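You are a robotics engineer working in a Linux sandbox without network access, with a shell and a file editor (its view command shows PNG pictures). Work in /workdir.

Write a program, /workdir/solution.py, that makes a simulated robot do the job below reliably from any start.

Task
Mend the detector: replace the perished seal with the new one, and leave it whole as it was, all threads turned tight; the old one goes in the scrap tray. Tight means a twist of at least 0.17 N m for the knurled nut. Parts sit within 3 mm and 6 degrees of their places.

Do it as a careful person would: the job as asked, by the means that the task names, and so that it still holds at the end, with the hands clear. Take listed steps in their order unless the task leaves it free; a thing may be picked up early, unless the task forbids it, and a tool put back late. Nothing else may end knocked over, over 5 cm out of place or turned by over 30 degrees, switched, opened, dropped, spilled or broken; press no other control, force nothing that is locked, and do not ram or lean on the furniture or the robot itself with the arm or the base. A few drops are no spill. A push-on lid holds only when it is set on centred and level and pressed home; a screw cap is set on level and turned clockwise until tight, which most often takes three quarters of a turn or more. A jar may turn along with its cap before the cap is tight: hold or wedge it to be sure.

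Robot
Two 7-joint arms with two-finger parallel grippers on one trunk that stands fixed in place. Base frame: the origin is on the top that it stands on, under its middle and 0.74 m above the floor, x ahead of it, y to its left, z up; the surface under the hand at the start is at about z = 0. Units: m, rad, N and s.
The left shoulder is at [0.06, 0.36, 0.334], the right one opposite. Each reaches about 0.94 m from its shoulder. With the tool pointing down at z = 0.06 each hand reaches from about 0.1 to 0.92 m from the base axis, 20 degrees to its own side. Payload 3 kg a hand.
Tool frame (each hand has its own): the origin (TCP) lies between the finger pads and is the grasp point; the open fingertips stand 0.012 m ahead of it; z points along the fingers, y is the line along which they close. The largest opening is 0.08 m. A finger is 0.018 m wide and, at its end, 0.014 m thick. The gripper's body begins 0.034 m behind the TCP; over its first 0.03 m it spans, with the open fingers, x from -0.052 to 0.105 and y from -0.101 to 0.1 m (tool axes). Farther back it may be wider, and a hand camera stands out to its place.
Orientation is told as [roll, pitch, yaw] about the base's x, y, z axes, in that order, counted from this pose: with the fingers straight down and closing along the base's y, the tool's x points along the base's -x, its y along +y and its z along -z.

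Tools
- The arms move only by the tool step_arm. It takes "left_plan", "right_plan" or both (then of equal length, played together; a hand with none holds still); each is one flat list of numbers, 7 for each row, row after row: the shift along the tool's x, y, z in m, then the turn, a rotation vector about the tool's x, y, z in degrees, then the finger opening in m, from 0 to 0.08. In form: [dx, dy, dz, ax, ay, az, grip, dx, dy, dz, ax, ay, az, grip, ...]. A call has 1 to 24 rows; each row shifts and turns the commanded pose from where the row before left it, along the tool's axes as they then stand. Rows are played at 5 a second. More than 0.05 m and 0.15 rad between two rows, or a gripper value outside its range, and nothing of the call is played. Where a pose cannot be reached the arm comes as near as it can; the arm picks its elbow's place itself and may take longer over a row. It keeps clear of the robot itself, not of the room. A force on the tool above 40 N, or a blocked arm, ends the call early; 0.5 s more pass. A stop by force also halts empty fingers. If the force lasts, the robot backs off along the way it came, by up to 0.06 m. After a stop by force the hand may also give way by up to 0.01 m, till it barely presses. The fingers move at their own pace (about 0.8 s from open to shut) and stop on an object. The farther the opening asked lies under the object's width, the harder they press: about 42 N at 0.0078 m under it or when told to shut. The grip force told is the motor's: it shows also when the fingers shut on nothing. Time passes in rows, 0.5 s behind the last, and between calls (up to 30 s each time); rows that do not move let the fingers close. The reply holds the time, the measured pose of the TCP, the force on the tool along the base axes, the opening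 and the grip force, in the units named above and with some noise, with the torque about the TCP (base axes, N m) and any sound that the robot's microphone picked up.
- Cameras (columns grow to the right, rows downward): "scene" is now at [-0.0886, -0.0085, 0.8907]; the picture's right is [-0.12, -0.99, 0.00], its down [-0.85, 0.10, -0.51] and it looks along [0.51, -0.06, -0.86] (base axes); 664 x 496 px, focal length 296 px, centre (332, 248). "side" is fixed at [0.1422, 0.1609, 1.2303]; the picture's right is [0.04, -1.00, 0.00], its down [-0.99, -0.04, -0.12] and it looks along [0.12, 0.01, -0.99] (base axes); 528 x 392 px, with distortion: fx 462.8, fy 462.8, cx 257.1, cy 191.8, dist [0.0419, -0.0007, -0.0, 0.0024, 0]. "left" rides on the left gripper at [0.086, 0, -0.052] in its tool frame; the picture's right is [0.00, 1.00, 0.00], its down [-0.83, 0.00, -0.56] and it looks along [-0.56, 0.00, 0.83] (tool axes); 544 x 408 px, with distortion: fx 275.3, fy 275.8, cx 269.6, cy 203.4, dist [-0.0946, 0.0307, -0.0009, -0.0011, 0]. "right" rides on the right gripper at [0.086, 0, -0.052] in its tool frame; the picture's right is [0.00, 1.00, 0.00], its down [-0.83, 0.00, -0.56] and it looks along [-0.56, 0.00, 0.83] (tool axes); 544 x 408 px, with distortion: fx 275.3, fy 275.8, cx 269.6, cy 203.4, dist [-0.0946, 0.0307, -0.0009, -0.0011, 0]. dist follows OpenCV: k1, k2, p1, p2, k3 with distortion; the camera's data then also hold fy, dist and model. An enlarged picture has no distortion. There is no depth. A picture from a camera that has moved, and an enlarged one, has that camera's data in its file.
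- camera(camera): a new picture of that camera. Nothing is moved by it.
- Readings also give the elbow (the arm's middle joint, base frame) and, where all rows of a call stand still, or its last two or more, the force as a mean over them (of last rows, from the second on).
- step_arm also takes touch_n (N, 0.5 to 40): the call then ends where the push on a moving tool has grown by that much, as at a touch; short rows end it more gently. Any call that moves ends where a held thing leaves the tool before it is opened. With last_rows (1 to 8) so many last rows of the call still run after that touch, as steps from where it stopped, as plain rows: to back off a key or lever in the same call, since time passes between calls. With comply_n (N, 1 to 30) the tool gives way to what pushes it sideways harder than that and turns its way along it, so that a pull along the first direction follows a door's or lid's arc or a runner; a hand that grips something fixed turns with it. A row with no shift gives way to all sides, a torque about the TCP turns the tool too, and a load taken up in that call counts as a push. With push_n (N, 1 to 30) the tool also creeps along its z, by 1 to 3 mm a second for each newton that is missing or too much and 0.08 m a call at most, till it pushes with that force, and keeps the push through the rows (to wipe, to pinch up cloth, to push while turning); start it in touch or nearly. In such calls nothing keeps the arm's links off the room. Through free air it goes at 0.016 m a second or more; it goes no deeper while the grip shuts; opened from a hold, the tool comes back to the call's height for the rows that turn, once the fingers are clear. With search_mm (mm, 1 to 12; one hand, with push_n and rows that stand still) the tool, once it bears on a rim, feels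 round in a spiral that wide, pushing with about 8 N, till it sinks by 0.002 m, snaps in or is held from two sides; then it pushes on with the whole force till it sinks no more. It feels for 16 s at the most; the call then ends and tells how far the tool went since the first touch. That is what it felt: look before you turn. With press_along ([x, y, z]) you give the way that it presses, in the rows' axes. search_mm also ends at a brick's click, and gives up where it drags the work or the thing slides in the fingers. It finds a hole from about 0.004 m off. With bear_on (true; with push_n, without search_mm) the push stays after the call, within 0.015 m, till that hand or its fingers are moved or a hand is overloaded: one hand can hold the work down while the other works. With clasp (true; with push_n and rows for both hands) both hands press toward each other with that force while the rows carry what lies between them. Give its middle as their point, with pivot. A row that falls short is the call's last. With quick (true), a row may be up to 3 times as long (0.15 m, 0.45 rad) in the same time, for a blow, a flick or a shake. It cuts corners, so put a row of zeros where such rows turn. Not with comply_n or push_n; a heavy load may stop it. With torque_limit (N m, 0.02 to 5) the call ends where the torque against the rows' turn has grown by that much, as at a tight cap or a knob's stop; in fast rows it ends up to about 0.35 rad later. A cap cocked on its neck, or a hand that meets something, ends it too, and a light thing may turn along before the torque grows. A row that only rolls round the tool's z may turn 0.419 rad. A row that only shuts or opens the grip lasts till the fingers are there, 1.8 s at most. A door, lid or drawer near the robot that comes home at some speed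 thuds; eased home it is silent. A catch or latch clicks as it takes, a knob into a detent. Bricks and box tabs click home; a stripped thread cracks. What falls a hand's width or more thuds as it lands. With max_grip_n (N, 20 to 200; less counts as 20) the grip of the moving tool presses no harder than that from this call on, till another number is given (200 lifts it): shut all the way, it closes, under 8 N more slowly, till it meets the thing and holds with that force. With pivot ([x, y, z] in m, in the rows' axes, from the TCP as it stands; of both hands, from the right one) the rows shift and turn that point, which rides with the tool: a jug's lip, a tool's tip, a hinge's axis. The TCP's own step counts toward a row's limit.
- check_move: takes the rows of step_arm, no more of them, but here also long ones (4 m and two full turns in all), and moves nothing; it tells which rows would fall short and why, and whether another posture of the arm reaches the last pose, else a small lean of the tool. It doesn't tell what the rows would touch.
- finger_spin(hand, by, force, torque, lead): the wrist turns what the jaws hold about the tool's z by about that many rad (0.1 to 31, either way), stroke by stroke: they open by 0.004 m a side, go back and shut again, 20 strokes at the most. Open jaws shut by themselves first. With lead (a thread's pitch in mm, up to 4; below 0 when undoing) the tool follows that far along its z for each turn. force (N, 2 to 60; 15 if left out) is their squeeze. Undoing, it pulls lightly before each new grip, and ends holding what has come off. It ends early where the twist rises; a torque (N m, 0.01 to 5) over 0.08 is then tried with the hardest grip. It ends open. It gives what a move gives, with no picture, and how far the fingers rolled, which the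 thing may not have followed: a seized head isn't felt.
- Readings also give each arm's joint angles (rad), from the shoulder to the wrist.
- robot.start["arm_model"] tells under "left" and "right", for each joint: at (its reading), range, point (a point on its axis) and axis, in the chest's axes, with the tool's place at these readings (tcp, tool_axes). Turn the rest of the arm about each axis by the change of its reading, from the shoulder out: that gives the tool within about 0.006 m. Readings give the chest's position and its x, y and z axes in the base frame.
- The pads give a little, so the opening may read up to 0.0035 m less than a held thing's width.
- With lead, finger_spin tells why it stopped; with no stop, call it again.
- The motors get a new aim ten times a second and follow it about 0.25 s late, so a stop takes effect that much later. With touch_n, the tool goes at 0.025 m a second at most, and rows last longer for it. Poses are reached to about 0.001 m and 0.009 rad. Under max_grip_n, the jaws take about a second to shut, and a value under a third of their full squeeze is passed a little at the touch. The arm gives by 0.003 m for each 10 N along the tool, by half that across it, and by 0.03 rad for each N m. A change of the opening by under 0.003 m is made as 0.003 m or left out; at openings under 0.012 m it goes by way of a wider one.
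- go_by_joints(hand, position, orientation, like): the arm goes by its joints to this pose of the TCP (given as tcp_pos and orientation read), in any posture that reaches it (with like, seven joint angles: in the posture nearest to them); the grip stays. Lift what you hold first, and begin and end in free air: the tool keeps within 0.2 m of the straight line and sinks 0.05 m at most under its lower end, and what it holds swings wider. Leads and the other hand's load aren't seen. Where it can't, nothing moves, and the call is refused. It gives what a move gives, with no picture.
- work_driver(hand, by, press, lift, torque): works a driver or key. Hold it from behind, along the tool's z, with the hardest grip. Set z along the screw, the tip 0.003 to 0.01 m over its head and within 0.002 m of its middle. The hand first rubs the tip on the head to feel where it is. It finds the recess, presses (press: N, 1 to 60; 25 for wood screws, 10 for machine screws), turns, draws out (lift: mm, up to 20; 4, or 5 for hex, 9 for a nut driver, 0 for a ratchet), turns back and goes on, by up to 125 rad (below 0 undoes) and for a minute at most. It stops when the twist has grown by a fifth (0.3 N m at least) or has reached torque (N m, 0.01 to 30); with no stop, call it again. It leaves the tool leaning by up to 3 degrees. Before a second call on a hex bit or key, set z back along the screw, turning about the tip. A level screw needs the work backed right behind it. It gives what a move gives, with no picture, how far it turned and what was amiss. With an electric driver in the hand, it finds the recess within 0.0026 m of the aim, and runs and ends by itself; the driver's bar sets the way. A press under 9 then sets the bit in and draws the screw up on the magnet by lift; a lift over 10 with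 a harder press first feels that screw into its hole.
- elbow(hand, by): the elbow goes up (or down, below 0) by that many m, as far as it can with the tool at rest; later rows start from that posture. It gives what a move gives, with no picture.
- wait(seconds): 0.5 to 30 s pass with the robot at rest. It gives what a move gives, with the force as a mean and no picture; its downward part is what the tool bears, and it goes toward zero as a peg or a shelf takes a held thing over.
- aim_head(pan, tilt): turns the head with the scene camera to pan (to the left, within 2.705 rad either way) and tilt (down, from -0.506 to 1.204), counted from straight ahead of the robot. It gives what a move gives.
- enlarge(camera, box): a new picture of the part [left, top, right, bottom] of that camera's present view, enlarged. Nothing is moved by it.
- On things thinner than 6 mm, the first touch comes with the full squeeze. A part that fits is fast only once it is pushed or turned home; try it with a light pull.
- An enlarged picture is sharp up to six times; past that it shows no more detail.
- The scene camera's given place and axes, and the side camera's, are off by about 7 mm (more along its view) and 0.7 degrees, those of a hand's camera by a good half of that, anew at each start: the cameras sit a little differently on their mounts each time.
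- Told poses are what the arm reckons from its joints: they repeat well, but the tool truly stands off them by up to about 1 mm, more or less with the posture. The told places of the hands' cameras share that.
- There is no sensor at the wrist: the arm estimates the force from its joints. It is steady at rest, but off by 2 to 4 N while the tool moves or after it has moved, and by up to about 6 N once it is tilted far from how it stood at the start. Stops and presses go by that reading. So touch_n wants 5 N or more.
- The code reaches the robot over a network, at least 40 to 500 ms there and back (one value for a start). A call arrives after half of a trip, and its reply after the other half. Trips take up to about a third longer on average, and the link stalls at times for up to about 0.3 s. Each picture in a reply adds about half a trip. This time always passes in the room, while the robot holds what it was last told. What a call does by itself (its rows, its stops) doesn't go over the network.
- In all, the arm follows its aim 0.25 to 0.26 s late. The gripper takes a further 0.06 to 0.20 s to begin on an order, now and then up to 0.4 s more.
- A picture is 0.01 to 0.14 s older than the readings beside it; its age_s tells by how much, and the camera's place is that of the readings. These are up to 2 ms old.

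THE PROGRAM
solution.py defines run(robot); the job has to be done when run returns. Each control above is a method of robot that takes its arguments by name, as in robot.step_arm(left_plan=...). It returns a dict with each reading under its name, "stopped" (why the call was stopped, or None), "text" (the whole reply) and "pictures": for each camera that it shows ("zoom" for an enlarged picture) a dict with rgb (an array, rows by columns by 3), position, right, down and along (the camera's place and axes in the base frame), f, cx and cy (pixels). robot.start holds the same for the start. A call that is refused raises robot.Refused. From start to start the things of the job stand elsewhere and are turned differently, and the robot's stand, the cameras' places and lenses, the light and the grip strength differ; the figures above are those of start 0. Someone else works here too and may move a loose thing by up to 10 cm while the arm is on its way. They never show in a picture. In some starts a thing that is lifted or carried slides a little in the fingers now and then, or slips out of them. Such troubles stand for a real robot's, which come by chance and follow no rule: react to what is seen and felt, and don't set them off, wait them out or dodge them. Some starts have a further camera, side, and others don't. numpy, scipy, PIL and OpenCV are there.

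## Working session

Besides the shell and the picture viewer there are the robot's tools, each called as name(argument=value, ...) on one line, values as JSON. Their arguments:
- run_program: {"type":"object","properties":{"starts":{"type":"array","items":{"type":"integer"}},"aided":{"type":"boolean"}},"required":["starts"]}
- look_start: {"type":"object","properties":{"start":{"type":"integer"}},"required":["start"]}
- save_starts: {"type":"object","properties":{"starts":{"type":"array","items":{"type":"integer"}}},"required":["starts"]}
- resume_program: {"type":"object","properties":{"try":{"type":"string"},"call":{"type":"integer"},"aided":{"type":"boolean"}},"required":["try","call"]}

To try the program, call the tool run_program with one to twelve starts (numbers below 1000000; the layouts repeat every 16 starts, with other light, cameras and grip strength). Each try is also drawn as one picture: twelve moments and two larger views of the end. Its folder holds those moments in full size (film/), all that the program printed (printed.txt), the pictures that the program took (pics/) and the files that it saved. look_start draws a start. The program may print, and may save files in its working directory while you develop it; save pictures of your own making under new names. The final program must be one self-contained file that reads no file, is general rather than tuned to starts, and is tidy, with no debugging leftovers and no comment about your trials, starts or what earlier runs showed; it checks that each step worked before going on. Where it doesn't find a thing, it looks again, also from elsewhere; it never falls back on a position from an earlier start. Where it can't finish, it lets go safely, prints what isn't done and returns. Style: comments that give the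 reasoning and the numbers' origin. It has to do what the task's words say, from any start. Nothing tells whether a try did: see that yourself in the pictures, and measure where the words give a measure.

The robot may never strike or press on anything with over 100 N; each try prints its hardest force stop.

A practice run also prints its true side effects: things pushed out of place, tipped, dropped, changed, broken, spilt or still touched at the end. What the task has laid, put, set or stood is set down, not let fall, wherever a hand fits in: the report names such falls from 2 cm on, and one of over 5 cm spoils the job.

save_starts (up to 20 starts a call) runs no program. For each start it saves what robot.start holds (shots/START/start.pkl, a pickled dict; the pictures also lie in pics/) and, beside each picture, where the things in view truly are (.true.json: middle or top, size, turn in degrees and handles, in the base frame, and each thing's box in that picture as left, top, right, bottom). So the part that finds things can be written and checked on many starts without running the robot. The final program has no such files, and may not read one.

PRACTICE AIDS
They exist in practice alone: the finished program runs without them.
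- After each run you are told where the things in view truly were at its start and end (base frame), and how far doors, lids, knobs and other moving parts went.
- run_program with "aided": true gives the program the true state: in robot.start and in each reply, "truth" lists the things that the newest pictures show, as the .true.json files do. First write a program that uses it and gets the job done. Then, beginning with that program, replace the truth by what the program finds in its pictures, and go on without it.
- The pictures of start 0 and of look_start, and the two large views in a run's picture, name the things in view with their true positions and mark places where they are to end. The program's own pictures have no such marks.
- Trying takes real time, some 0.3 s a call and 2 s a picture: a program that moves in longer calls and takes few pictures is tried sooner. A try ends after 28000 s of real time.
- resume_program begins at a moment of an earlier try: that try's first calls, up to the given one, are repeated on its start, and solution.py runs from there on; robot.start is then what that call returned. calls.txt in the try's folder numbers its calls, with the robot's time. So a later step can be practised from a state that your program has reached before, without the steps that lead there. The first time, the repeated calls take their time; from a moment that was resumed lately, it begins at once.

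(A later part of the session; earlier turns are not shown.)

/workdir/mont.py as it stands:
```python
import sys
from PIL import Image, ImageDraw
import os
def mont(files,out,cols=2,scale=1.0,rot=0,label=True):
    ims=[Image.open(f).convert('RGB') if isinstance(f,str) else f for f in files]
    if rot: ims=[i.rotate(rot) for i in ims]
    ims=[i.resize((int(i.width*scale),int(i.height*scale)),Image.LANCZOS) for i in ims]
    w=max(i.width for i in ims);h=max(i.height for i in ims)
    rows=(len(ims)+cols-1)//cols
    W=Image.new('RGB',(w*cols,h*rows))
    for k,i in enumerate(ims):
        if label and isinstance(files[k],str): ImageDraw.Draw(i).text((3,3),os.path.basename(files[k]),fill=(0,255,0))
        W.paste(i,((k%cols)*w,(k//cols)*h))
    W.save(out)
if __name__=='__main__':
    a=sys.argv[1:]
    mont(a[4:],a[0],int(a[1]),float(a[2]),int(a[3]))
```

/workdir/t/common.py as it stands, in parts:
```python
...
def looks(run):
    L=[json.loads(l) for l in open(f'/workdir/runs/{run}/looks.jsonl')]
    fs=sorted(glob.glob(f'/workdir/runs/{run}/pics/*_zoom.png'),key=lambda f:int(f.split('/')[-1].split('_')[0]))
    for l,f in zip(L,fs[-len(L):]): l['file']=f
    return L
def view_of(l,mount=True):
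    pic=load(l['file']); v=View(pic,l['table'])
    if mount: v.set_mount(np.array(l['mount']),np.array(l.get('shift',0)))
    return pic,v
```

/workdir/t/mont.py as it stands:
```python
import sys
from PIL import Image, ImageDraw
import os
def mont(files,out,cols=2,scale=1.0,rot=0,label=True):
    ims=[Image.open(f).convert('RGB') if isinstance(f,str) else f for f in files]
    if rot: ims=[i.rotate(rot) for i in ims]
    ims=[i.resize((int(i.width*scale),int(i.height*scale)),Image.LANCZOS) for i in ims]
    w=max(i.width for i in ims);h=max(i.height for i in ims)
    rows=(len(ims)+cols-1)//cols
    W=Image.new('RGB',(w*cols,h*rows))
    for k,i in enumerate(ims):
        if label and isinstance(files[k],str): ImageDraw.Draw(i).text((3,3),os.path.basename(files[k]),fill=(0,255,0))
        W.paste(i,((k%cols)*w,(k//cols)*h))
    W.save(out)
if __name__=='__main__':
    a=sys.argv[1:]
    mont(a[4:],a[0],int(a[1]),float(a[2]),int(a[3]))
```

```bash
cd /workdir && sed -n 1,420p src/d_job.py
```

```text
# --------------------------------------------------------------------------- the job

HIGH = 0.31             # from here the hand's camera sees the work and all round it
ABOVE = 0.215           # the TCP where the fingertips clear the whole detector by 0.018
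HOVER = 0.045           # the TCP over a thing's top for a close look, as in the calibration
STROKE = 110.0          # the most a finger can sweep round a nut without meeting the boss
PITCH = 0.001           # of the thread
THREAD = 0.006          # how far a nut runs; above that it rests loose on the stud's plain tip
NUT_FREE = 0.033        # jaws 4 mm off the nut a side, so that they never drag it back
TIGHT = 0.25            # N m: the 0.17 that is asked, and the spread of the robot's estimate
SIDEWAYS = 74.0         # the hand's pitch at the perished seal: any steeper, the palm meets the float
LEANING = 45.0          # its pitch when it lays that seal down: any flatter, the palm meets the tray


@dataclass
class Hold:
    """A part in the fingers, and how it was when they shut on it."""
    thing: Thing
    pose: Pose
    width: float
    depth: float = 0.0          # as the camera saw it


class Job:
    def __init__(self, robot):
        self.robot, self.hand, self.top = robot, Hand(robot), Top()
        self.mounts = {"right": np.zeros(6), "scene": np.zeros(6)}
        self.shifts = {"right": np.zeros(3), "scene": np.zeros(3)}
        self.tables = {}
        self.scene = None
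        self.hold = None
        self.kept_free = np.zeros((0, 3))
        self.detector = Thing("detector", DETECTOR)
        self.nuts = [Thing("knurled nut", NUT), Thing("knurled nut", NUT)]
        self.head, self.tube = Thing("vent head", HEAD), Thing("sight tube", TUBE)
        self.old_seal, self.new_seal = Thing("perished seal", OLD_SEAL), Thing("new seal", NEW_SEAL)
        self.tray = Thing("scrap tray", TRAY)
        self.things = []        # those whose places are known

    def others(self, *left_out):
        return [t for t in self.things if t not in left_out and not (self.hold and t is self.hold.thing)]

    # ------------------------------------------------------------------ looking

    def look(self, camera="right", at=None, half=0.0):
        """A picture: the whole view, or enlarged on a ball of this radius round a place."""
        lens = self.robot.start["pictures"][camera]
        rows, columns = lens["rgb"].shape[:2]
        box, pose = [0, 0, columns, rows], self.hand.pose
        if at is not None:
            if camera == "right":       # the camera's place on the hand, from the description
                offset = (at - pose.place) @ pose.axes - [0.086, 0, -0.052]
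                local = np.array([[0, 1, 0], [-0.83, 0, -0.56], [-0.56, 0, 0.83]]) @ offset
            else:
                local = self.scene.axes @ (at - self.scene.place)
            middle = np.array([lens["cx"], lens["cy"]]) + lens["f"] * local[:2] / local[2]
            size = np.array([columns, rows]) * np.clip(2 * half * lens["f"] / local[2] / rows, 0.2, 1)
            corner = np.clip(middle - size / 2, 0, [columns, rows] - size)
            box = [int(v) for v in (*corner, *(corner + size))]
        view = View(self.robot.enlarge(camera=camera, box=box)["pictures"]["zoom"], self.tables.get(camera))
        view.set_mount(self.mounts[camera], self.shifts[camera])
        if camera == "right":
            for piece in finger_points(self.hand.width, 1) + finger_points(self.hand.width, -1):
                view.hide(piece @ pose.axes.T + pose.place)
        if view.table is None:
            view.learn_table()
            self.tables[camera] = view.table
        return view

    def look_over_table(self, pan=0.0, tilt=1.1):
        self.robot.aim_head(pan=pan, tilt=tilt)
        self.scene = self.look("scene")
        return self.look("scene", Top.CENTRE, 0.42)

    def candidates(self, view, thing, near, reach):
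        """Where this picture may show the thing, leaving out what is known to be another."""
        # The base plate makes half a tray, but so does a tray that a held seal hides.
        least = 0.8 if thing.kind is TRAY and self.hold is None else 0.4
        return [c for c in view.spot(thing.kind, near, reach)
                if c.score > least and thing_gap(c.place, self.detector) > 0 and not any(
                    o.kind.colour == thing.kind.colour and apart(o.place, c.place) < o.kind.radius
                    for o in self.others(thing))]

    def notice_moves(self):
        """Follow the loose things that someone has moved; True if there were any. A thing
        counts as moved if its place shows bare table and its like stands near by."""
        view, moved = self.look(), False
        for thing in self.others(self.detector):
            if thing.place[2] > 0:
                continue
            found = self.candidates(view, thing, thing.place, 0.13)
            nearest = min(found, key=lambda c: apart(c.place, thing.place), default=None)
            if nearest is None or apart(nearest.place, thing.place) < 0.015:
                continue
            face = thing.face_points()
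            face = face[thing_gap(face, nearest) > 0.004]
            note("moved?", thing.name, thing.place, nearest.place, nearest.score, len(face) and view.share("table", face))
            if len(face) and view.share("table", face) > 0.7:
                self.put_at(thing, nearest)
                moved = True
        return moved

    def put_at(self, thing, seen):
        if thing is self.tray and self.old_seal.place[2] == TRAY_FLOOR:
            self.old_seal.place = at_height(seen.place, TRAY_FLOOR)
        thing.place, thing.yaw = seen.place, nearest_angle(seen.yaw, thing.yaw, 180)

    def close_look(self, thing):
        """From over where the thing should be, measure where it is; False if not there."""
        for _ in range(3):
            pose = self.hand.pose
            if apart(pose.place, thing.place) > 0.004 or pose.pitch > 5:
                pose = self.come_over(lambda: self.best_grasp(thing))
            self.hand.go(pose.at(thing.place[2] + thing.kind.height + HOVER), step=0.03)
            view = self.look(at=thing.place + thing.kind.height * UP, half=thing.kind.radius + 0.035)
            found = [view.refine(c) for c in self.candidates(view, thing, thing.place, 0.04)]
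            note("close", thing.name, thing.place, [(f.place, f.yaw, f.score) for f in found])
            best = max(found, key=lambda f: f.score, default=None)
            if best is None or best.score < 0.35:
                return False
            off = apart(best.place, thing.place)
            self.put_at(thing, best)
            if off < 0.008:
                return True
        return False

    def search(self, thing, check):
        """Look for a thing from above its last place, then from all over the table, and
        run the check on each likely place until one holds."""
        last = thing.place.copy()
        stations = [last] + [np.array([x, y, 0]) for x, y in
                             ((0.3, 0.1), (0.3, -0.15), (0.5, -0.15), (0.5, 0.1), (0.25, 0.3))]
        tried = []
        for station in stations:
            for side in (-90, 90):
                pose = Pose(at_height(station, HIGH), easy_yaw(station) + side)
                if not self.hand.can_reach([self.hand.pose.at(HIGH), pose]):
                    continue
                self.travel(pose)
                found = self.candidates(self.look(), thing, station, 0.4)
                found += self.candidates(self.look_over_table(), thing, Top.CENTRE, 0.5)
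                note("search", thing.name, [(f.place, f.score) for f in found])
                for guess in sorted(found, key=lambda c: apart(c.place, last) - c.score)[:3]:
                    if any(apart(guess.place, place) < 0.015 for place in tried):
                        continue
                    tried.append(guess.place)
                    self.put_at(thing, guess)
                    if check(thing):
                        return
                    thing.place = last
        raise Trouble(f"the {thing.name} is not to be found")

    def find(self, thing):
        if not self.close_look(thing):
            self.search(thing, self.close_look)

    def sits(self, thing):
        """Whether a look from above shows the part at its place in the detector. The view is
        slanted, so a part that stands too high seems to stand aside."""
        pose = self.hand.pose
        self.travel(pose.at(ABOVE) if apart(pose.place, thing.home) < 0.004
                    else Pose(at_height(thing.home, ABOVE), self.detector.yaw))
        view = self.look(at=thing.home + thing.kind.face_z * UP, half=thing.kind.radius + 0.02)
        seen = view.refine(Thing(thing.name, thing.kind, thing.home, self.detector.yaw))
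        share = view.share(thing.kind.colour, seen.face_points())
        note("sits", thing.name, (seen.place - thing.home) * 1000, seen.yaw - self.detector.yaw, seen.score, share)
        return seen.score > 0.25 and share > 0.4 and apart(seen.place, thing.home) < 0.0035

    def survey(self):
        """Find the detector, calibrate the hand's camera on it and map the table."""
        self.things = []
        for pan, tilt in ((0.0, 1.1), (0.5, 1.0), (-0.5, 1.0), (0.0, 0.8)):
            found = [c for c in self.look_over_table(pan, tilt).spot(DETECTOR, Top.CENTRE, 0.5) if c.score > 0.5]
            if found:
                break
        else:
            raise Trouble("the detector is not to be found")
        rough = found[0]
        rough.yaw = nearest_angle(rough.yaw, easy_yaw(rough.place), 180)
        park_left_arm(self.robot, rough.place)
        scene = self.look_over_table(pan, tilt)
        seen_from_head = scene.refine(rough)

        over = Pose(at_height(rough.place, HIGH), rough.yaw - 90)
        self.hand.go(over.at(max(HIGH, self.hand.pose.place[2])), over)
        wide = [self.look()]
        found = wide[0].spot(DETECTOR, rough.place, 0.05)
        if not found:
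            raise Trouble("the hand's camera does not see the detector")
        rough.place = found[0].place
        nuts = rough.place + (NUT.seat + NUT.height) * UP
        close = [self.look(at=nuts, half=0.05)]
        for z, side in ((0.218, -90), (0.218, -35), (0.218, 35), (0.218, 90), (HIGH, 90)):
            self.hand.go(Pose(at_height(rough.place, z), rough.yaw + side))
            close.append(self.look(at=nuts, half=0.055))
        wide.append(self.look())
        self.mounts["right"], centre, yaw, misfit = calibrate(close, rough)
        note("calib", self.mounts["right"] * 1000, centre, yaw, misfit)
        if misfit > 2:
            raise Trouble("the pictures of the detector do not agree")
        self.set_detector(centre, yaw)
        # The head camera is off by much the same shift all over the table.
        self.shifts["scene"] += centre - seen_from_head.place
        for view, camera in ((scene, "scene"), (wide[0], "right"), (wide[1], "right")):
            view.set_mount(self.mounts[camera], self.shifts[camera])
            self.top.add(view)

        self.things = [self.detector, self.head, self.tube, self.old_seal, *self.nuts]
        self.top.measure(self.things)
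        for thing in (self.new_seal, self.tray):
            found = [c for view in (scene, *wide) for c in self.candidates(view, thing, Top.CENTRE, 0.5)]
            if found:
                self.put_at(thing, max(found, key=lambda c: c.score))
            else:
                thing.place = centre.copy()
                self.search(thing, lambda _: True)
            self.things.append(thing)
            note("found", thing.name, thing.place, thing.yaw)
        self.top.measure(self.things)

    def set_detector(self, centre, yaw):
        self.detector.place, self.detector.yaw, self.head.yaw = centre, yaw, yaw
        for part, along in ((self.nuts[0], -STUD), (self.nuts[1], STUD), (self.head, 0),
                            (self.tube, 0), (self.old_seal, 0)):
            part.place = part.home = centre + along * heading(yaw) + part.kind.seat * UP
        self.new_seal.home = self.old_seal.home

    # ----------------------------------------------------------------- planning

    def room(self, points, *left_out):
        """The least distance from these points (last two axes) to anything on the table."""
        gaps = [thing_gap(points, t) for t in self.others(*left_out)] + [self.top.gap(points) + 0.005]
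        return np.min(gaps, axis=0).min(axis=-1)

    def first_in_reach(self, poses, what, way=lambda pose: [pose.at(ABOVE)]):
        start = self.hand.pose
        for pose in poses[:40]:
            if self.hand.can_reach([start.at(max(ABOVE, start.place[2])), *way(pose), pose]):
                return pose
        raise Trouble(f"{what} is out of reach")

    def best_grasp(self, thing):
        """The upright grasp with room enough round the hand and the least turning."""
        easy = easy_yaw(thing.place)
        if thing.kind.round:
            yaws = easy + np.arange(-135, 136, 15)
        else:
            yaws = [y for y in nearest_angle(thing.yaw, easy) + np.array([0, -180, 180]) if abs(y - easy) < 140]
        poses = [Pose(thing.place + thing.kind.hold_z * UP, yaw) for yaw in yaws]

        def worth(pose):
            flipped = not thing.kind.round and abs(nearest_angle(pose.yaw, thing.yaw) - thing.yaw) > 90
            return (min(self.room(hand_points(pose, thing.kind.opening), thing), 0.025)
                    - 2e-5 * abs(pose.yaw - self.hand.aim.yaw) - 0.018 * flipped)

        return self.first_in_reach(sorted(poses, key=worth, reverse=True), f"the {thing.name}")

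    def laying_pose(self, place, yaw):
        """The pose in which the held thing just stands on this place."""
        if self.hold.pose.pitch < 5:
            return Pose(place + self.hold.thing.kind.hold_z * UP, yaw)
        # The perished seal hangs by 29 degrees from the leaning hand, ahead of the TCP.
        return Pose(place + 0.008 * heading(yaw) + 0.028 * UP, yaw, LEANING)

    def parking_pose(self):
        """Where to stand the held thing: near the detector, out of the way of later steps."""
        kind = self.hold.thing.kind
        spots = grid(self.detector.place, 0.45, 0.025, 0).reshape(-1, 3)
        spots = spots[self.room(spots[:, None]) > kind.radius + 0.025]
        free = np.array([block_gap(self.kept_free, s, 0, 0, 0, kind.radius, kind.height).min() for s in spots])
        # Close to its own shoulder the arm is folded up; past the detector it leans over it.
        from_shoulder = np.linalg.norm(spots - SHOULDER, axis=1)
        cost = (np.linalg.norm(spots - self.detector.place, axis=1) + 10 * np.maximum(0.03 - free, 0)
                + 2 * np.maximum(0.33 - from_shoulder, 0)
                + 2 * np.maximum(from_shoulder - apart(self.detector.place, SHOULDER), 0))
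        choices = []
        for i in np.argsort(cost)[:80]:
            for side in (0, -30, 30, -60, 60, -90, 90):
                pose = self.laying_pose(spots[i], easy_yaw(spots[i]) + side)
                tight = max(0.03 - self.room(hand_points(pose, kind.opening)), 0)
                choices.append((cost[i] + 10 * tight + 3e-4 * abs(pose.yaw - self.hand.aim.yaw), pose))
        return self.first_in_reach([pose for _, pose in sorted(choices, key=lambda c: c[0])], "every free place")

    def sideways_grasp(self):
        """The nearly level grasp of the seal on its seat. The hand comes in 38 degrees off
        the studs' line, where the fingers pass on both sides of one stud, and stays 0.012
        short of the axis, since its palm meets that stud at 0.010."""
        poses = []
        for way in self.detector.yaw + np.array([38, -38, 142, -142]):
            place = at_height(self.detector.place - 0.012 * heading(way), 0.0552)
            poses += [Pose(place, nearest_angle(way - 180, easy_yaw(place)), SIDEWAYS)]

        def worth(pose):
            room = self.room(hand_points(pose, OLD_SEAL.opening), self.detector, self.new_seal,
                             *[t for t in self.things if t.on_detector])
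            # Pointing away from the shoulder, a little to the left, suits the wrist best.
            return min(room, 0.02) - 1e-4 * abs(nearest_angle(pose.yaw + 180 - easy_yaw(pose.place), 0))

        return self.first_in_reach(sorted(poses, key=worth, reverse=True), "the perished seal",
                                   lambda pose: [self.upright(pose), pose.at(0.225)])

    @staticmethod
    def upright(pose):
        """The pose over the studs from which the hand tilts to this one: tilting uses up
        some of the last joint's range."""
        yaw = pose.yaw + np.clip(easy_yaw(pose.place) - pose.yaw, -70, 70)
        return Pose(at_height(pose.place, 0.225), yaw)

    def tray_pose(self):
        """Where the hand lays the seal in the tray, along one of the tray's sides."""
        yaws = nearest_angle(self.tray.yaw, self.hand.aim.yaw, 90) + np.arange(-180, 181, 90)
        poses = [self.laying_pose(at_height(self.tray.place, TRAY_FLOOR), yaw) for yaw in yaws]

        def worth(pose):
            return (min(self.room(hand_points(pose, 0.058), self.tray), 0.02)
                    - 3e-5 * abs(pose.yaw - self.hand.aim.yaw))

        return self.first_in_reach(sorted(poses, key=worth, reverse=True), "the scrap tray")

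    def keep_room(self):
        """Note where the hand will be for the seals, so that nothing is parked there."""
        tray = [Pose(at_height(self.tray.place, 0.032), self.tray.yaw + turn, LEANING) for turn in (0, 90, 180, 270)]
        self.kept_free = np.concatenate(
            [hand_points(self.sideways_grasp(), 0.08), hand_points(self.best_grasp(self.new_seal), 0.08)]
            + [hand_points(pose, 0.06) for pose in tray])

    # ----------------------------------------------------------------- handling

    def travel(self, goal):
        """Go up, across and down to a pose, no higher than it takes to clear everything."""
        start = self.hand.pose

        def gaps(pose):
            points = hand_points(pose, self.hand.opening)
            if self.hold:
                kind = self.hold.thing.kind
                foot = circle(kind.radius, -kind.hold_z - 0.005, count=12)[:, 0] + pose.place
                points = np.concatenate([points, foot])
            return np.array([min(thing_gap(points, t).min() for t in self.others()), self.top.gap(points).min()])

        if apart(start.place, goal.place) > 0.01 or abs(start.angles - goal.angles).max() > 5:
            lowest = max(start.place[2], goal.place[2])
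            for z in np.arange(lowest, max(lowest, CEILING) + 0.001, 0.01):
                way = np.array([gaps(p) for p in [start.at(z)] + start.at(z).towards(goal.at(z), 0.015, 10)])
                # Things that are only guessed to be tall may stand as near as at the ends.
                if way[:, 0].min() > 0.014 and way[:, 1].min() >= min(0.015, way[0, 1], way[-1, 1]):
                    break
            if z > start.place[2] + 0.002:
                self.hand.go(start.at(z))
            if z > goal.place[2] + 0.002:
                self.hand.go(goal.at(z))
        self.hand.go(goal, step=0.03)

    def come_over(self, plan):
        """Go high over a planned pose and look round; plan anew if things have been moved."""
        for _ in range(3):
            pose = plan()
            self.travel(pose.at(ABOVE + 0.01))
            if not self.notice_moves():
                break
        return pose

    def holds(self, kind):
        return self.hand.grips and abs(self.hand.width - kind.width) < 0.003

    def depth_in_hand(self):
        """How deep the held part seems to sit in the fingers, along the tool's z."""
        kind, pose = self.hold.thing.kind, self.hand.pose
        view = self.look(at=pose.place, half=kind.radius + 0.015)
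        view.open[:] = 1                # the fingers are beside the part, not in front of it
        edges = kind.edges * [1, self.hand.width / 0.054 if kind.soft else 1, 1]
        offsets, score = view.fit(edges, pose.place + kind.hold_z * pose.axes[:, 2], pose.axes @ DOWNWARD,
                                  [0, 0, 0.012, 0, 0, 0], pose.axes)
        note("depth", self.hold.thing.name, offsets[2] * 1000, score)
        return offsets[2]

    def take_hold(self, thing):
        if not self.holds(thing.kind):
            raise Trouble(f"the fingers did not get the {thing.name}")
        self.hold = Hold(thing, self.hand.pose, self.hand.width)
        self.hold.depth = self.depth_in_hand()

    def check_hold(self):
        """After a slip the jaws may shut on something else, such as the tube's gasket alone."""
        kind = self.hold.thing.kind
        if not self.holds(kind) or not kind.soft and abs(self.hand.width - self.hold.width) > 0.001:
            raise Slipped(f"the {self.hold.thing.name} has slipped")

    def grasp(self, thing, pose):
        """From above: down round the thing, shut on it and lift it off what it stands on."""
        hand, kind = self.hand, thing.kind
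        over = pose.at(thing.place[2] + kind.height + 0.02)
        hand.opening = kind.opening
        self.travel(over.at(np.clip(hand.pose.place[2], over.place[2], over.place[2] + 0.025)))
        hand.settle(over)
        if hand.feel(pose) > 0.003:
            raise Trouble(f"the fingers met something on the way down to the {thing.name}")
        hand.jaws(kind.shut)
        self.take_hold(thing)
        if hand.feel(pose.raised(0.035), touch=15) > 0.003:
            raise Slipped(f"the {thing.name} does not come up")
        self.check_hold()

    def let_go(self, place, opening=None):
        thing, self.hold = self.hold.thing, None
        self.hand.jaws(opening or thing.kind.opening)
        thing.place, thing.yaw = place, self.hand.pose.yaw

    def lower(self, pose):
        """Bring the held part straight down until it bears, slowly over the last 8 mm;
        gives how far that is above the pose."""
        if not self.hand.feel(pose.raised(0.008)):
            self.hand.go(pose.raised(-0.005), step=0.0012, touch=6)
            if self.hand.pose.place[2] > pose.place[2] + 0.002:
                self.hand.feel(pose.raised(-0.005), step=0.0012)
        note("above", self.hold.thing.name, self.hand.pose.place[2] - pose.place[2])
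        return self.hand.pose.place[2] - pose.place[2]

    def park(self):
```

```bash
cd /workdir && sed -n 420,770p src/d_job.py
```

```text
    def park(self):
        """Stand the held part on a free place."""
        thing, pose = self.hold.thing, self.come_over(self.parking_pose)
        note("park", thing.name, pose.place, pose.yaw)
        self.hand.go(pose.raised(0.04), step=0.03)
        self.check_hold()
        self.depth_in_hand()
        if self.lower(pose) > 0.016:
            raise Trouble(f"the {thing.name} met something on its way to the table")
        self.let_go(at_height(pose.place, 0))
        self.hand.go(pose.at(thing.kind.height + HOVER), step=0.02)

    def put_on(self, place, yaw, feel_from):
        """Carry the held part over a place on the detector and lower it until it bears there."""
        hand, thing = self.hand, self.hold.thing
        pose = Pose(place + thing.kind.hold_z * UP, yaw)
        self.travel(pose.at(max(ABOVE, STUD_TOP + thing.kind.hold_z + 0.02)))
        self.check_hold()
        slide = self.depth_in_hand() - self.hold.depth
        if abs(slide) > 0.005:
            raise Trouble(f"the {thing.name} has slid in the fingers")
        pose = pose.raised(slide)
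        hand.settle(pose.raised(feel_from))
        if self.lower(pose) > 0.0025:
            hand.feel_in()
        self.check_hold()
        note("seated", thing.name, hand.pose.place - pose.place)
        return abs(hand.pose.place[2] - pose.place[2]) < 0.0035

    def recover(self, trouble):
        """After a trouble: put back what has slipped, rise and take an easy posture."""
        hand = self.hand
        if self.hold and (isinstance(trouble, Slipped) or not self.holds(self.hold.thing.kind)):
            thing, taken, here = self.hold.thing, self.hold.pose, hand.pose
            in_place = apart(here.place, taken.place) < 0.005
            if in_place and hand.grips and not here.pitch > 5:
                with contextlib.suppress(Slipped):
                    hand.feel(taken, step=0.002)
            if in_place or not hand.grips:
                # It has fallen straight down: onto its seat if over that, else to the table.
                over_home = apart(here.place, thing.home) < 0.016
                self.let_go(thing.place if in_place else thing.home if over_home else at_height(here.place, 0))
        if self.hold is None and hand.grips:
            hand.jaws(min(hand.width + 0.015, 0.08))
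        if hand.pose.place[2] < ABOVE and hand.feel(hand.pose.at(ABOVE), touch=15):
            raise Trouble("the hand is caught")
        with contextlib.suppress(Trouble):      # as high as the arm gets
            hand.go(hand.pose.at(CEILING))
        hand.unwind()

    # --------------------------------------------------------------------- nuts

    def round_nut(self, nut, z):
        """Bring the open jaws down round a nut on its stud, square to the head's boss."""
        hand, pose = self.hand, Pose(at_height(nut.home, z), self.detector.yaw)
        hand.opening = NUT.opening
        self.travel(pose.at(ABOVE))
        hand.settle(pose.at(0.195))
        if hand.feel(pose) > 0.002:
            raise Trouble("the fingers met something on the way down to a nut")
        hand.opening = NUT_FREE
        return pose

    def aside(self, pose, angle):
        return Pose(pose.place, self.detector.yaw + angle)

    def feel_studs(self):
        """The camera is off by 1 to 2 mm, too much for turning a nut. Jaws that shut on a
        fixed nut draw the hand to its middle: twice, crosswise, that gives its place to 0.2 mm."""
        studs = []
        for nut in self.nuts[::-1]:
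            pose, across, distances = self.round_nut(nut, NUT.seat + NUT.hold_z + 0.001), [], []
            for angle in (45, -45):
                self.hand.go(self.aside(pose, angle))
                self.hand.jaws(NUT.shut)
                if not self.holds(NUT):
                    raise Trouble("a nut is not where it was seen")
                across.append(self.hand.pose.axes[:2, 1])
                distances.append(across[-1] @ self.hand.pose.place[:2])
                self.hand.jaws(NUT_FREE)
            studs.insert(0, at_height(np.linalg.solve(across, distances), 0))
            self.hand.go(self.hand.pose.at(ABOVE), step=0.02)
        centre, line = (studs[0] + studs[1]) / 2, studs[1] - studs[0]
        note("felt", centre * 1000, np.linalg.norm(line) * 1000, np.degrees(np.arctan2(line[1], line[0])))
        if abs(np.linalg.norm(line) - 2 * STUD) > 0.002 or apart(centre, self.detector.place) > 0.005:
            raise Trouble("the studs do not feel to be where they were seen")
        self.shifts["right"] += centre - self.detector.place
        self.set_detector(centre, nearest_angle(np.degrees(np.arctan2(line[1], line[0])), self.detector.yaw))
        self.keep_room()

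    def spin_nut(self, way, strokes, lead=PITCH):
        """Strokes of grip, turn, open and turn back (way 1 undoes), following the thread."""
        self.hand.twist(strokes * [(NUT.shut, way * STROKE, way * lead * STROKE / 360),
                                   (NUT_FREE, -way * STROKE, 0)])

    def unscrew(self, nut):
        """Run a nut off its thread and lift it; a light pull tells whether it is free."""
        hand = self.hand
        pose = self.round_nut(nut, nut.place[2] + NUT.hold_z)
        hand.go(self.aside(pose, -STROKE / 2))
        hand.jaws(NUT.shut)
        if not self.holds(NUT):
            nut.place = at_height(nut.place, 0)
            raise Trouble("a nut is no longer on its stud")
        loose = nut.home + THREAD * UP
        self.spin_nut(1, round((loose[2] - nut.place[2]) / PITCH * 360 / STROKE))
        nut.place = loose
        for _ in range(8):
            hand.go(Pose(loose + NUT.hold_z * UP, self.detector.yaw - STROKE / 2))
            self.spin_nut(1, 1, lead=0)
            hand.twist([(NUT.shut, STROKE, 0)])
            self.take_hold(nut)
            if not hand.feel(self.hold.pose.raised(0.012), step=0.002, touch=8):
                hand.go(hand.pose.at(ABOVE), step=0.005, touch=15)
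                return self.check_hold()
            note("still on")
            hand.go(self.hold.pose, step=0.002, touch=7)
            self.let_go(loose, NUT_FREE)
        raise Trouble("a nut does not come off")

    def screw_on(self, nut):
        """Set the held nut on its stud and run it down to a turn short of the head, which
        would tilt if one nut were tight before the other is on."""
        hand, loose = self.hand, nut.home + THREAD * UP
        if not self.put_on(loose, self.detector.yaw + STROKE / 2, 0.016):
            # A nut that cannot be lifted again has caught the thread, wherever the hand is.
            if not hand.feel(hand.pose.raised(0.012), step=0.002, touch=8):
                raise Trouble("a nut does not go onto its stud")
        hand.twist([(NUT.shut, -STROKE, 0)])
        self.let_go(nut.home, NUT_FREE)
        hand.go(Pose(loose + NUT.hold_z * UP, self.detector.yaw + STROKE / 2))
        self.spin_nut(-1, 17)

    def turn_to_torque(self, pose):
        """Turn the nut on until the twist is reached; gives how far that took (rad)."""
        for count in range(30):         # enough for the whole thread
            self.hand.go(self.aside(pose, 45))
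            self.hand.adopt(self.robot.finger_spin(hand="right", by=1.5, force=30, torque=TIGHT, lead=1))
            if "rose to the torque" in self.hand.now["text"]:
                rolled = re.search(r"fingers rolled: *([-\d.]+)", self.hand.now["text"])
                return 1.5 * count + abs(float(rolled.group(1)))
        raise Trouble("a nut does not get tight")

    def snug(self, nut):
        self.fit(nut)
        pose = self.round_nut(nut, NUT.seat + NUT.hold_z)
        self.turn_to_torque(pose)
        return pose

    def tighten(self, nut):
        """The gasket yields after the first stop, so turn on with the hardest grip until the
        pads skid on the knurl, then prove that the twist comes at once."""
        pose = self.snug(nut)
        for _ in range(3):
            self.hand.go(self.aside(pose, 30))
            self.hand.twist([(0.0, -60, 0)], pace=4)
            self.hand.jaws(NUT_FREE)
            rolled = self.turn_to_torque(pose)
            note("tight", rolled)
            if rolled < 0.15 and self.sits(nut):
                return
        raise Trouble("a nut does not stay tight")

    # -------------------------------------------------------------------- steps

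    def take_off(self, thing):
        """Take a part off the detector and see that it stands on the table."""
        if thing.on_detector and not self.hold:
            if thing.kind is NUT:
                self.unscrew(thing)
            else:
                try:
                    self.grasp(thing, Pose(thing.home + thing.kind.hold_z * UP, self.detector.yaw))
                except Trouble:
                    if not self.hold and not self.hand.grips and self.hand.opening == thing.kind.shut:
                        thing.place = at_height(thing.place, 0)
                    raise
        if self.hold:
            self.park()
        self.find(thing)

    def fit(self, thing):
        """Put a part in its place and see that it sits there. One that sits badly, or has
        slid in the fingers, goes back to the table for a fresh grasp."""
        if thing.on_detector and not self.hold and self.sits(thing):
            return
        self.take_off(thing)
        self.grasp(thing, self.best_grasp(thing))
        if thing.kind is NUT:
            self.screw_on(thing)
        else:
            # The descent is felt from just over the float for the tube, over the studs for the head.
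            if not self.put_on(thing.home, self.detector.yaw, 0.06 if thing.kind is TUBE else 0.033):
                raise Trouble(f"the {thing.name} does not go home")
            self.let_go(thing.home)
        if not self.sits(thing):
            raise Trouble(f"the {thing.name} does not sit at its place")

    def lift_old_seal(self):
        hand = self.hand
        hand.opening = OLD_SEAL.opening
        self.come_over(lambda: self.upright(self.sideways_grasp()))
        grasp = self.sideways_grasp()
        note("sideways", grasp.place, grasp.yaw)
        hand.go(self.upright(grasp), grasp.at(0.225))
        hand.settle(grasp.at(0.195))
        # Down to 0.060 the fingers' lower edges still overlap the seal by 3 mm.
        if hand.feel(grasp.at(0.075)) or hand.feel(grasp, step=0.002) > 0.0045:
            raise Trouble("the hand met something on the way down to the perished seal")
        hand.jaws(OLD_SEAL.shut)
        if hand.width < 0.046:          # the bare spigot is 0.040 wide, the seal on it 0.051
            self.old_seal.place = at_height(self.old_seal.place, 0)
            raise Trouble("the perished seal is no longer on its seat")
        self.hold = Hold(self.old_seal, hand.pose, hand.width)
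        if hand.feel(grasp.at(0.09), step=0.004, touch=15) or hand.width < 0.046:
            raise Slipped("the perished seal does not come up")
        # Leaving the float it goes oval at once, which the robot takes for a loss.
        with contextlib.suppress(Slipped):
            hand.go(grasp.at(0.125), step=0.002, touch=15)
        hand.jaws(OLD_SEAL.shut)
        self.check_hold()
        hand.go(grasp.at(0.225), step=0.01)
        self.check_hold()

    def see_tray(self, tray):
        view = self.look()
        found = [view.refine(c) for c in self.candidates(view, tray, tray.place, 0.15)]
        note("tray", tray.place, [(f.place, f.yaw, f.score) for f in found])
        if found:
            self.put_at(tray, found[0])
        return view if found else None

    def scrap_old_seal(self):
        hand, seal = self.hand, self.old_seal
        if not self.hold and seal.on_detector:
            self.lift_old_seal()
        elif not self.hold and seal.place[2] == 0:
            self.find(seal)
            self.grasp(seal, self.best_grasp(seal))
        if self.hold:
            for _ in range(3):
                pose, expected = self.come_over(self.tray_pose), self.tray.place
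                hand.go(pose.at(0.13), step=0.03)
                if not self.see_tray(self.tray):
                    self.search(self.tray, self.see_tray)
                elif apart(self.tray.place, expected) < 0.012:
                    break
            pose = self.tray_pose()
            hand.go(pose.at(0.13), pose.raised(0.028), step=0.02)
            self.check_hold()
            if hand.feel(pose, step=0.003) > 0.01:
                raise Trouble("the hand met something on the way down to the tray")
            self.let_go(at_height(self.tray.place, TRAY_FLOOR), 0.058)
            hand.go(pose.at(0.13), step=0.02)
        else:
            self.travel(Pose(at_height(self.tray.place, 0.16), easy_yaw(self.tray.place)))
        view = self.see_tray(self.tray)
        found = view.spot(OLD_SEAL, self.tray.place, 0.055, TRAY_FLOOR) if view else []
        note("in tray", [(f.place, f.score, view.refine(f).score) for f in found])
        if not found:
            seal.place = at_height(seal.place, 0)
            raise Trouble("the perished seal is not to be seen in the tray")
        # The hand is righted over the detector: near its own shoulder the arm has no room for it.
        self.travel(Pose(at_height(self.detector.place, 0.24), easy_yaw(self.detector.place) - 45))

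    def fit_new_seal(self):
        hand, seal = self.hand, self.new_seal
        if seal.on_detector and self.sits(seal):
            return
        if self.hold:
            self.park()
        seal.place = at_height(seal.place, 0)
        self.find(seal)
        self.grasp(seal, self.best_grasp(seal))
        # Between the studs, palm and camera bar pass only at 32 to 50 degrees off square,
        # and only down to 0.071. From there the spigot guides the seal the last 0.015.
        pose = Pose(at_height(seal.home, 0.0712), self.detector.yaw + (38 if hand.aim.yaw > self.detector.yaw else -38))
        self.travel(pose.at(ABOVE))
        hand.settle(pose.at(0.195))
        blocked = hand.feel(pose.at(0.135))
        self.check_hold()
        if abs(self.depth_in_hand() - self.hold.depth) > 0.005:
            raise Trouble("the new seal has slid in the fingers")
        # On the float the seal is round again, and the jaws are forced open.
        if blocked or hand.feel(pose.at(0.085), step=0.003) or hand.feel(pose, step=0.0015) > 0.004:
            raise Trouble("the hand met something on the way down to the seal's seat")
        self.let_go(seal.home, 0.06)
        hand.go(pose.at(ABOVE), step=0.02)
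        if not self.sits(seal):
            raise Trouble("the new seal does not lie on its seat")

    def finish(self):
        if not self.sits(self.head):
            raise Trouble("the vent head does not sit at its place")
        self.hand.go(self.hand.pose.at(HIGH), step=0.03)

    def steps(self):
        first, second = self.nuts
        return [("finding the things", self.survey),
                ("feeling for the studs", self.feel_studs),
                ("first nut off", lambda: self.take_off(first)),
                ("second nut off", lambda: self.take_off(second)),
                ("vent head off", lambda: self.take_off(self.head)),
                ("sight tube off", lambda: self.take_off(self.tube)),
                ("perished seal into the scrap tray", self.scrap_old_seal),
                ("new seal on", self.fit_new_seal),
                ("sight tube on", lambda: self.fit(self.tube)),
                ("vent head on", lambda: self.fit(self.head)),
                ("second nut on", lambda: self.fit(second)),
                ("first nut on and snug", lambda: self.snug(first)),
                ("second nut tight", lambda: self.tighten(second)),
                ("first nut tight", lambda: self.tighten(first)),
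                ("last look", self.finish)]

    def attempt(self, what, step):
        """Run a step, and again from where things then are if it goes wrong."""
        for _ in range(4):
            try:
                note("STEP", what)
                step()
                return True
            except (Trouble, self.robot.Refused) as trouble:
                print(f"{what}: {trouble}")
                note("TROUBLE", trouble)
                self.look()
                with contextlib.suppress(Trouble, self.robot.Refused):
                    self.recover(trouble)
        return False

    def give_up(self):
        """Set down what is held and keep the hand clear."""
        with contextlib.suppress(Trouble, self.robot.Refused):
            if self.hold:
                self.park()
            self.hand.go(self.hand.pose.at(HIGH), step=0.02, touch=15)


def run(robot):
    job = Job(robot)
    steps = job.steps()
    for index, (what, step) in enumerate(steps):
        if not job.attempt(what, step):
            job.give_up()
            print("Not done:", ", ".join(what for what, _ in steps[index:]))
            return
    print("Done: the new seal is in, the perished one in the scrap tray, and both nuts are tight.")
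```

```bash
cd /workdir && cat dev/proxy.py build.sh mk.sh lg.sh pm.sh t/common.py t/t6.py; ls runs | tail -30
```

```text
# ======== DEV ONLY ========
import re as _re, pickle as _pickle, traceback as _tb
_LOG=open('log.txt','w'); np.set_printoptions(precision=4,suppress=True,linewidth=250)
_T=[0,0]; _YAWS=globals().get('_YAWS',())
def _f(v,k=1,d=1): return '['+' '.join(f'{x*k:.{d}f}' for x in v)+']'
def _s(a):
    if isinstance(a,float): return f'{a:.4g}'
    if isinstance(a,(list,tuple)): return '('+' '.join(_s(x) for x in a)+')'
    return str(a)
def note(*a): print(f'N {_T[0]} t={_T[1]}',*[_s(x) for x in a],file=_LOG,flush=True)
class _Proxy:
    def __init__(s,r): s._r=r; s.start=r.start; s.Refused=r.Refused; s._last={}
    def __getattr__(s,name):
        def call(**kw):
            try: r=getattr(s._r,name)(**kw)
            except s.Refused as x:
                print('R',name,x,file=_LOG,flush=True); raise
            _T[0]+=1; _T[1]=r.get('time_s',_T[1]); n=_T[0]
            if name=='check_move':
                if 'short' in r['text']: print('c',n,r['text'][:140].replace('\n',' '),file=_LOG,flush=True)
            elif 'right_tcp_pos' in r:
                h='left' if kw.get('hand')=='left' else 'right'
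                extra=[l[:200] for l in r['text'].split('\n') if not any(l.startswith(k) for k in ('time_s','left_','right_','chest','head pan','left joints','right joints','stops so','stopped'))]
                st=r['stopped'] or ''
                st='TOUCH' if 'as much as was asked' in st else 'TORQUE' if 'amount asked' in st else ('!! '+st[:220] if st else '')
                a={k:v for k,v in kw.items() if 'plan' not in k and k not in('like','position','orientation','hand')}
                print('m',n,f"t={r['time_s']}",name if name!='step_arm' else len(kw['right_plan'])//7,_f(r[h+'_tcp_pos'],1000),_f(np.degrees(r[h+'_orientation'])),'F'+_f(r[h+'_force']),f"Mz={r[h+'_moment'][2]:.2f} w={r[h+'_grip_width']*1000:.1f} gf={r[h+'_grip_force']}",a or '',st,('!! '+str(extra)) if extra else '','q='+_f(r[h+'_joint angles'],1,2),file=_LOG,flush=True)
            if r.get('pictures'):
                o=[]
                for t in r.get('truth',[]):
                    if t['name']=='leaflet': continue
                    c=t.get('centre',t.get('top')); x=f"{t['name'].split()[-1] if t['name']!='perished seal' else 'old'}{_f(c,1000,0)}"+(f"y{t.get('yaw'):.0f}" if t['name'] in('vent head','scrap tray')+_YAWS else '')+(f"t{t.get('tilt')}" if t.get('tilt') else '')
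                    o.append(x)
                new=[x for x in o if x not in s._last]; s._last={**{k:v for k,v in s._last.items() if k.split('[')[0] not in [y.split('[')[0] for y in o]},**{x:1 for x in o}}
                _TR[0]=r.get('truth')
                print('P',n,kw.get('camera'),' '.join(new),file=_LOG,flush=True)
            return r
        return call
_TR=[None]; _LK=open('looks.jsonl','w')
import json as _json, os as _os
_look=Job.look
def _dev_look(self,camera='right',at=None,half=0.0):
    v=_look(self,camera,at,half); p=self.hand.pose
    print(_json.dumps(dict(n=_T[0],camera=camera,mount=self.mounts[camera].tolist(),table=[float(x) for x in v.table],place=p.place.tolist(),angles=p.angles.tolist(),width=self.hand.width,shift=self.shifts[camera].tolist(),held=self.hold and self.hold.thing.name,truth=_TR[0],things=[(t.name,t.place.tolist(),float(t.yaw)) for t in self.things])),file=_LK,flush=True)
    if self.hold and camera=='right' and _TR[0]:
        nm={'new seal':'seal'}.get(self.hold.thing.name,self.hold.thing.name)
        c=sorted([t for t in _TR[0] if t['name']==nm],key=lambda t:np.linalg.norm(np.array(t['centre'])-p.place))
        if c: print('H',_T[0],nm,_f((np.array(c[0]['centre'])-p.place)@p.axes-[0,0,self.hold.thing.kind.hold_z-(0.04 if nm=='sight tube' else self.hold.thing.kind.height/2)],1000),'tilt',c[0]['tilt'],'w %.1f'%(self.hand.width*1000),file=_LOG,flush=True)
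    return v
Job.look=_dev_look
_run=run
def run(robot):
    try: _run(_Proxy(robot))
    except Exception:
        print(_tb.format_exc(),file=_LOG,flush=True); raise
#!/bin/bash
cd /workdir; cat src/[a-z]_*.py dev/proxy.py > solution.py; python3 -c "import ast;ast.parse(open('/workdir/solution.py').read())"
#!/bin/bash
# mk.sh exp/file.py : solution = sources + experiment (redefines run) + proxy
cd /workdir; cat src/[a-z]_*.py $1 dev/proxy.py > solution.py; python3 -c "import ast;ast.parse(open('/workdir/solution.py').read())"
#!/bin/bash
# usage: lg.sh rundir [from to]  : full log between call numbers; without: notes only
cd /workdir; R=runs/$1
if [ -z "$2" ]; then grep -E '^N|^H|^P [0-9]+ [a-z]+ .+|!!|^R|Error' $R/log.txt | sed 's/ q=\[[^]]*\]//' | cut -c1-${W:-230}
else awk -v a=$2 -v b=$3 '$2>=a && $2<=b' $R/log.txt | sed "${Q:-s/ q=\[[^]]*\]//}" | cut -c1-${W:-230}; fi
#!/bin/bash
# pm.sh run cols scale n1 n2 ... : montage of pictures by my log's call numbers
cd /workdir; python3 - "$@" <<'P'
import sys,glob,re
from PIL import Image,ImageDraw
from mont import mont
run,cols,scale=sys.argv[1],int(sys.argv[2]),float(sys.argv[3]); ims=[]
def pics(run):
    ns=[int(l.split()[1]) for l in open(f'runs/{run}/log.txt') if l.startswith('P ')]
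    fs=[f for f in sorted(glob.glob(f'runs/{run}/pics/*.png'),key=lambda f:int(f.split('/')[-1].split('_')[0])) if not f.split('/')[-1].startswith('000')]
    return dict(zip(ns,fs[-len(ns):]))
for a in sys.argv[4:]:
    r,n=(a.split(':') if ':' in a else (run,a))
    if ':' in a and '_' not in r: r=run.split('_')[0]+'_start'+r
    f=pics(r)[int(n)]; im=Image.open(f).convert('RGB').point(lambda v:min(255,int(v*1.25))).resize((544,408)); ImageDraw.Draw(im).text((3,3),a+' '+f.split('/')[-1],fill=(0,255,0)); ims.append(im)
mont(ims,'/tmp/m.png',cols,scale)
P
import sys,pickle,glob,json,time,numpy as np
from PIL import Image
for fn in sorted(glob.glob('/workdir/src/[a-z]_*.py')): exec(compile(open(fn).read(),fn,'exec'))
from mont import mont
np.set_printoptions(precision=2,suppress=True,linewidth=200)
def load(fn):
    j=json.load(open(fn.replace('.png','.json'))); j['rgb']=np.array(Image.open(fn).convert('RGB')); return j
def draw(pic,v,edges,place,axes=np.eye(3),col=(0,255,0),im=None,k=1):
    if im is None: im=cv2.resize(np.clip(pic['rgb']*1.3,0,255).astype(np.uint8),None,fx=k,fy=k,interpolation=cv2.INTER_CUBIC)
    P=edges[:,0]@axes.T+place; N=edges[:,2]@axes.T
    for p in v.pixel(P[np.sum(N*(v.place-P),1)>0]): cv2.circle(im,(int(round((p[0]+.5)*k-.5)),int(round((p[1]+.5)*k-.5))),1,col,-1)
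    return im
def looks(run):
    L=[json.loads(l) for l in open(f'/workdir/runs/{run}/looks.jsonl')]
    fs=sorted(glob.glob(f'/workdir/runs/{run}/pics/*_zoom.png'),key=lambda f:int(f.split('/')[-1].split('_')[0]))
    for l,f in zip(L,fs[-len(L):]): l['file']=f
    return L
def view_of(l,mount=True):
    pic=load(l['file']); v=View(pic,l['table'])
    if mount: v.set_mount(np.array(l['mount']),np.array(l.get('shift',0)))
    return pic,v
exec(open('/workdir/t/common.py').read())
for run,n in (('030_start1',145),('030_start2',149),('030_start3',None),('030_start13',None),('030_start15',None)):
    L=looks(run)
    if n is None:
        i=max(i for i,l in enumerate(L) if l['held']=='perished seal'); l=L[i+1]
    else: l=[l for l in L if l['n']==n][0]
    pic,v=view_of(l); tray=[t for t in l['things'] if t[0]=='scrap tray'][0]
    print(run,[t['centre'] for t in l['truth'] if t['name']=='perished seal'],[(f.place*1000,f.score,v.refine(f).score) for f in v.spot(OLD_SEAL,np.array(tray[1]),0.055,0.004)],[f.score for f in v.spot(TRAY,np.array(tray[1]),0.15)])
027_start13
027_start14
027_start15
027_start2
027_start4
027_start5
027_start6
027_start7
027_start8
027_start9
028_start2
028_start6
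028_start9
029_start0
029_start9
030_start1
030_start10
030_start13
030_start14
030_start15
030_start2
030_start3
030_start4
030_start5
030_start6
030_start7
030_start9
031_start9
032_start15
033_start1
```

```bash
cd /workdir && cat > t/t7.py <<'E'
exec(open('/workdir/t/common.py').read())
ims=[]
for run in sorted(glob.glob('/workdir/runs/030_*')):
    run=run.split('/')[-1]
    L=looks(run)
    ii=[i for i,l in enumerate(L) if l['held']=='perished seal']
    if not ii or max(ii)+1>=len(L): print(run,'none'); continue
    l=L[max(ii)+1]
    pic,v=view_of(l)
    print(run,l['n'],l['place'],l['angles'],[t['centre'] for t in l['truth'] if t['name']=='perished seal'], l['table'])
    ims.append(Image.fromarray(pic['rgb']).point(lambda v:min(255,int(v*1.25))))
mont(ims,'/tmp/m.png',3,1.0)
E
cd /workdir && python3 t/t7.py
```

```text
030_start1 145 [0.2564, -0.2392, 0.1298] [-36.66929888837269, 44.80529957923038, 0.0] [[0.253, -0.236, 0.01]] [0.25827813148498535, 0.2372068166732788, 4.11867094039917]
030_start10 none
030_start13 151 [0.1458, -0.0831, 0.1294] [32.429411204404595, 44.919891138256546, 0.0] [[0.14, -0.086, 0.01]] [0.20931300520896912, 0.20283955335617065, 3.896165609359741]
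030_start14 none
030_start15 154 [0.2897, -0.1883, 0.1302] [-57.00930061551691, 44.919891138256546, -0.2291831180523293] [[0.286, -0.183, 0.01]] [0.21526232361793518, 0.175086110830307, 4.267001152038574]
030_start2 149 [0.241, -0.2097, 0.1287] [-13.57909974460051, 44.919891138256546, -0.2864788975654116] [[0.236, -0.208, 0.01]] [0.2534846365451813, 0.15780538320541382, 4.389110088348389]
030_start3 166 [0.3193, -0.2262, 0.1302] [-2.291831180523293, 44.80529957923038, 0.11459155902616465] [[0.313, -0.227, 0.01]] [0.21746255457401276, 0.169843390583992, 4.33229398727417]
030_start4 none
030_start5 none
030_start6 none
030_start7 none
030_start9 none
```

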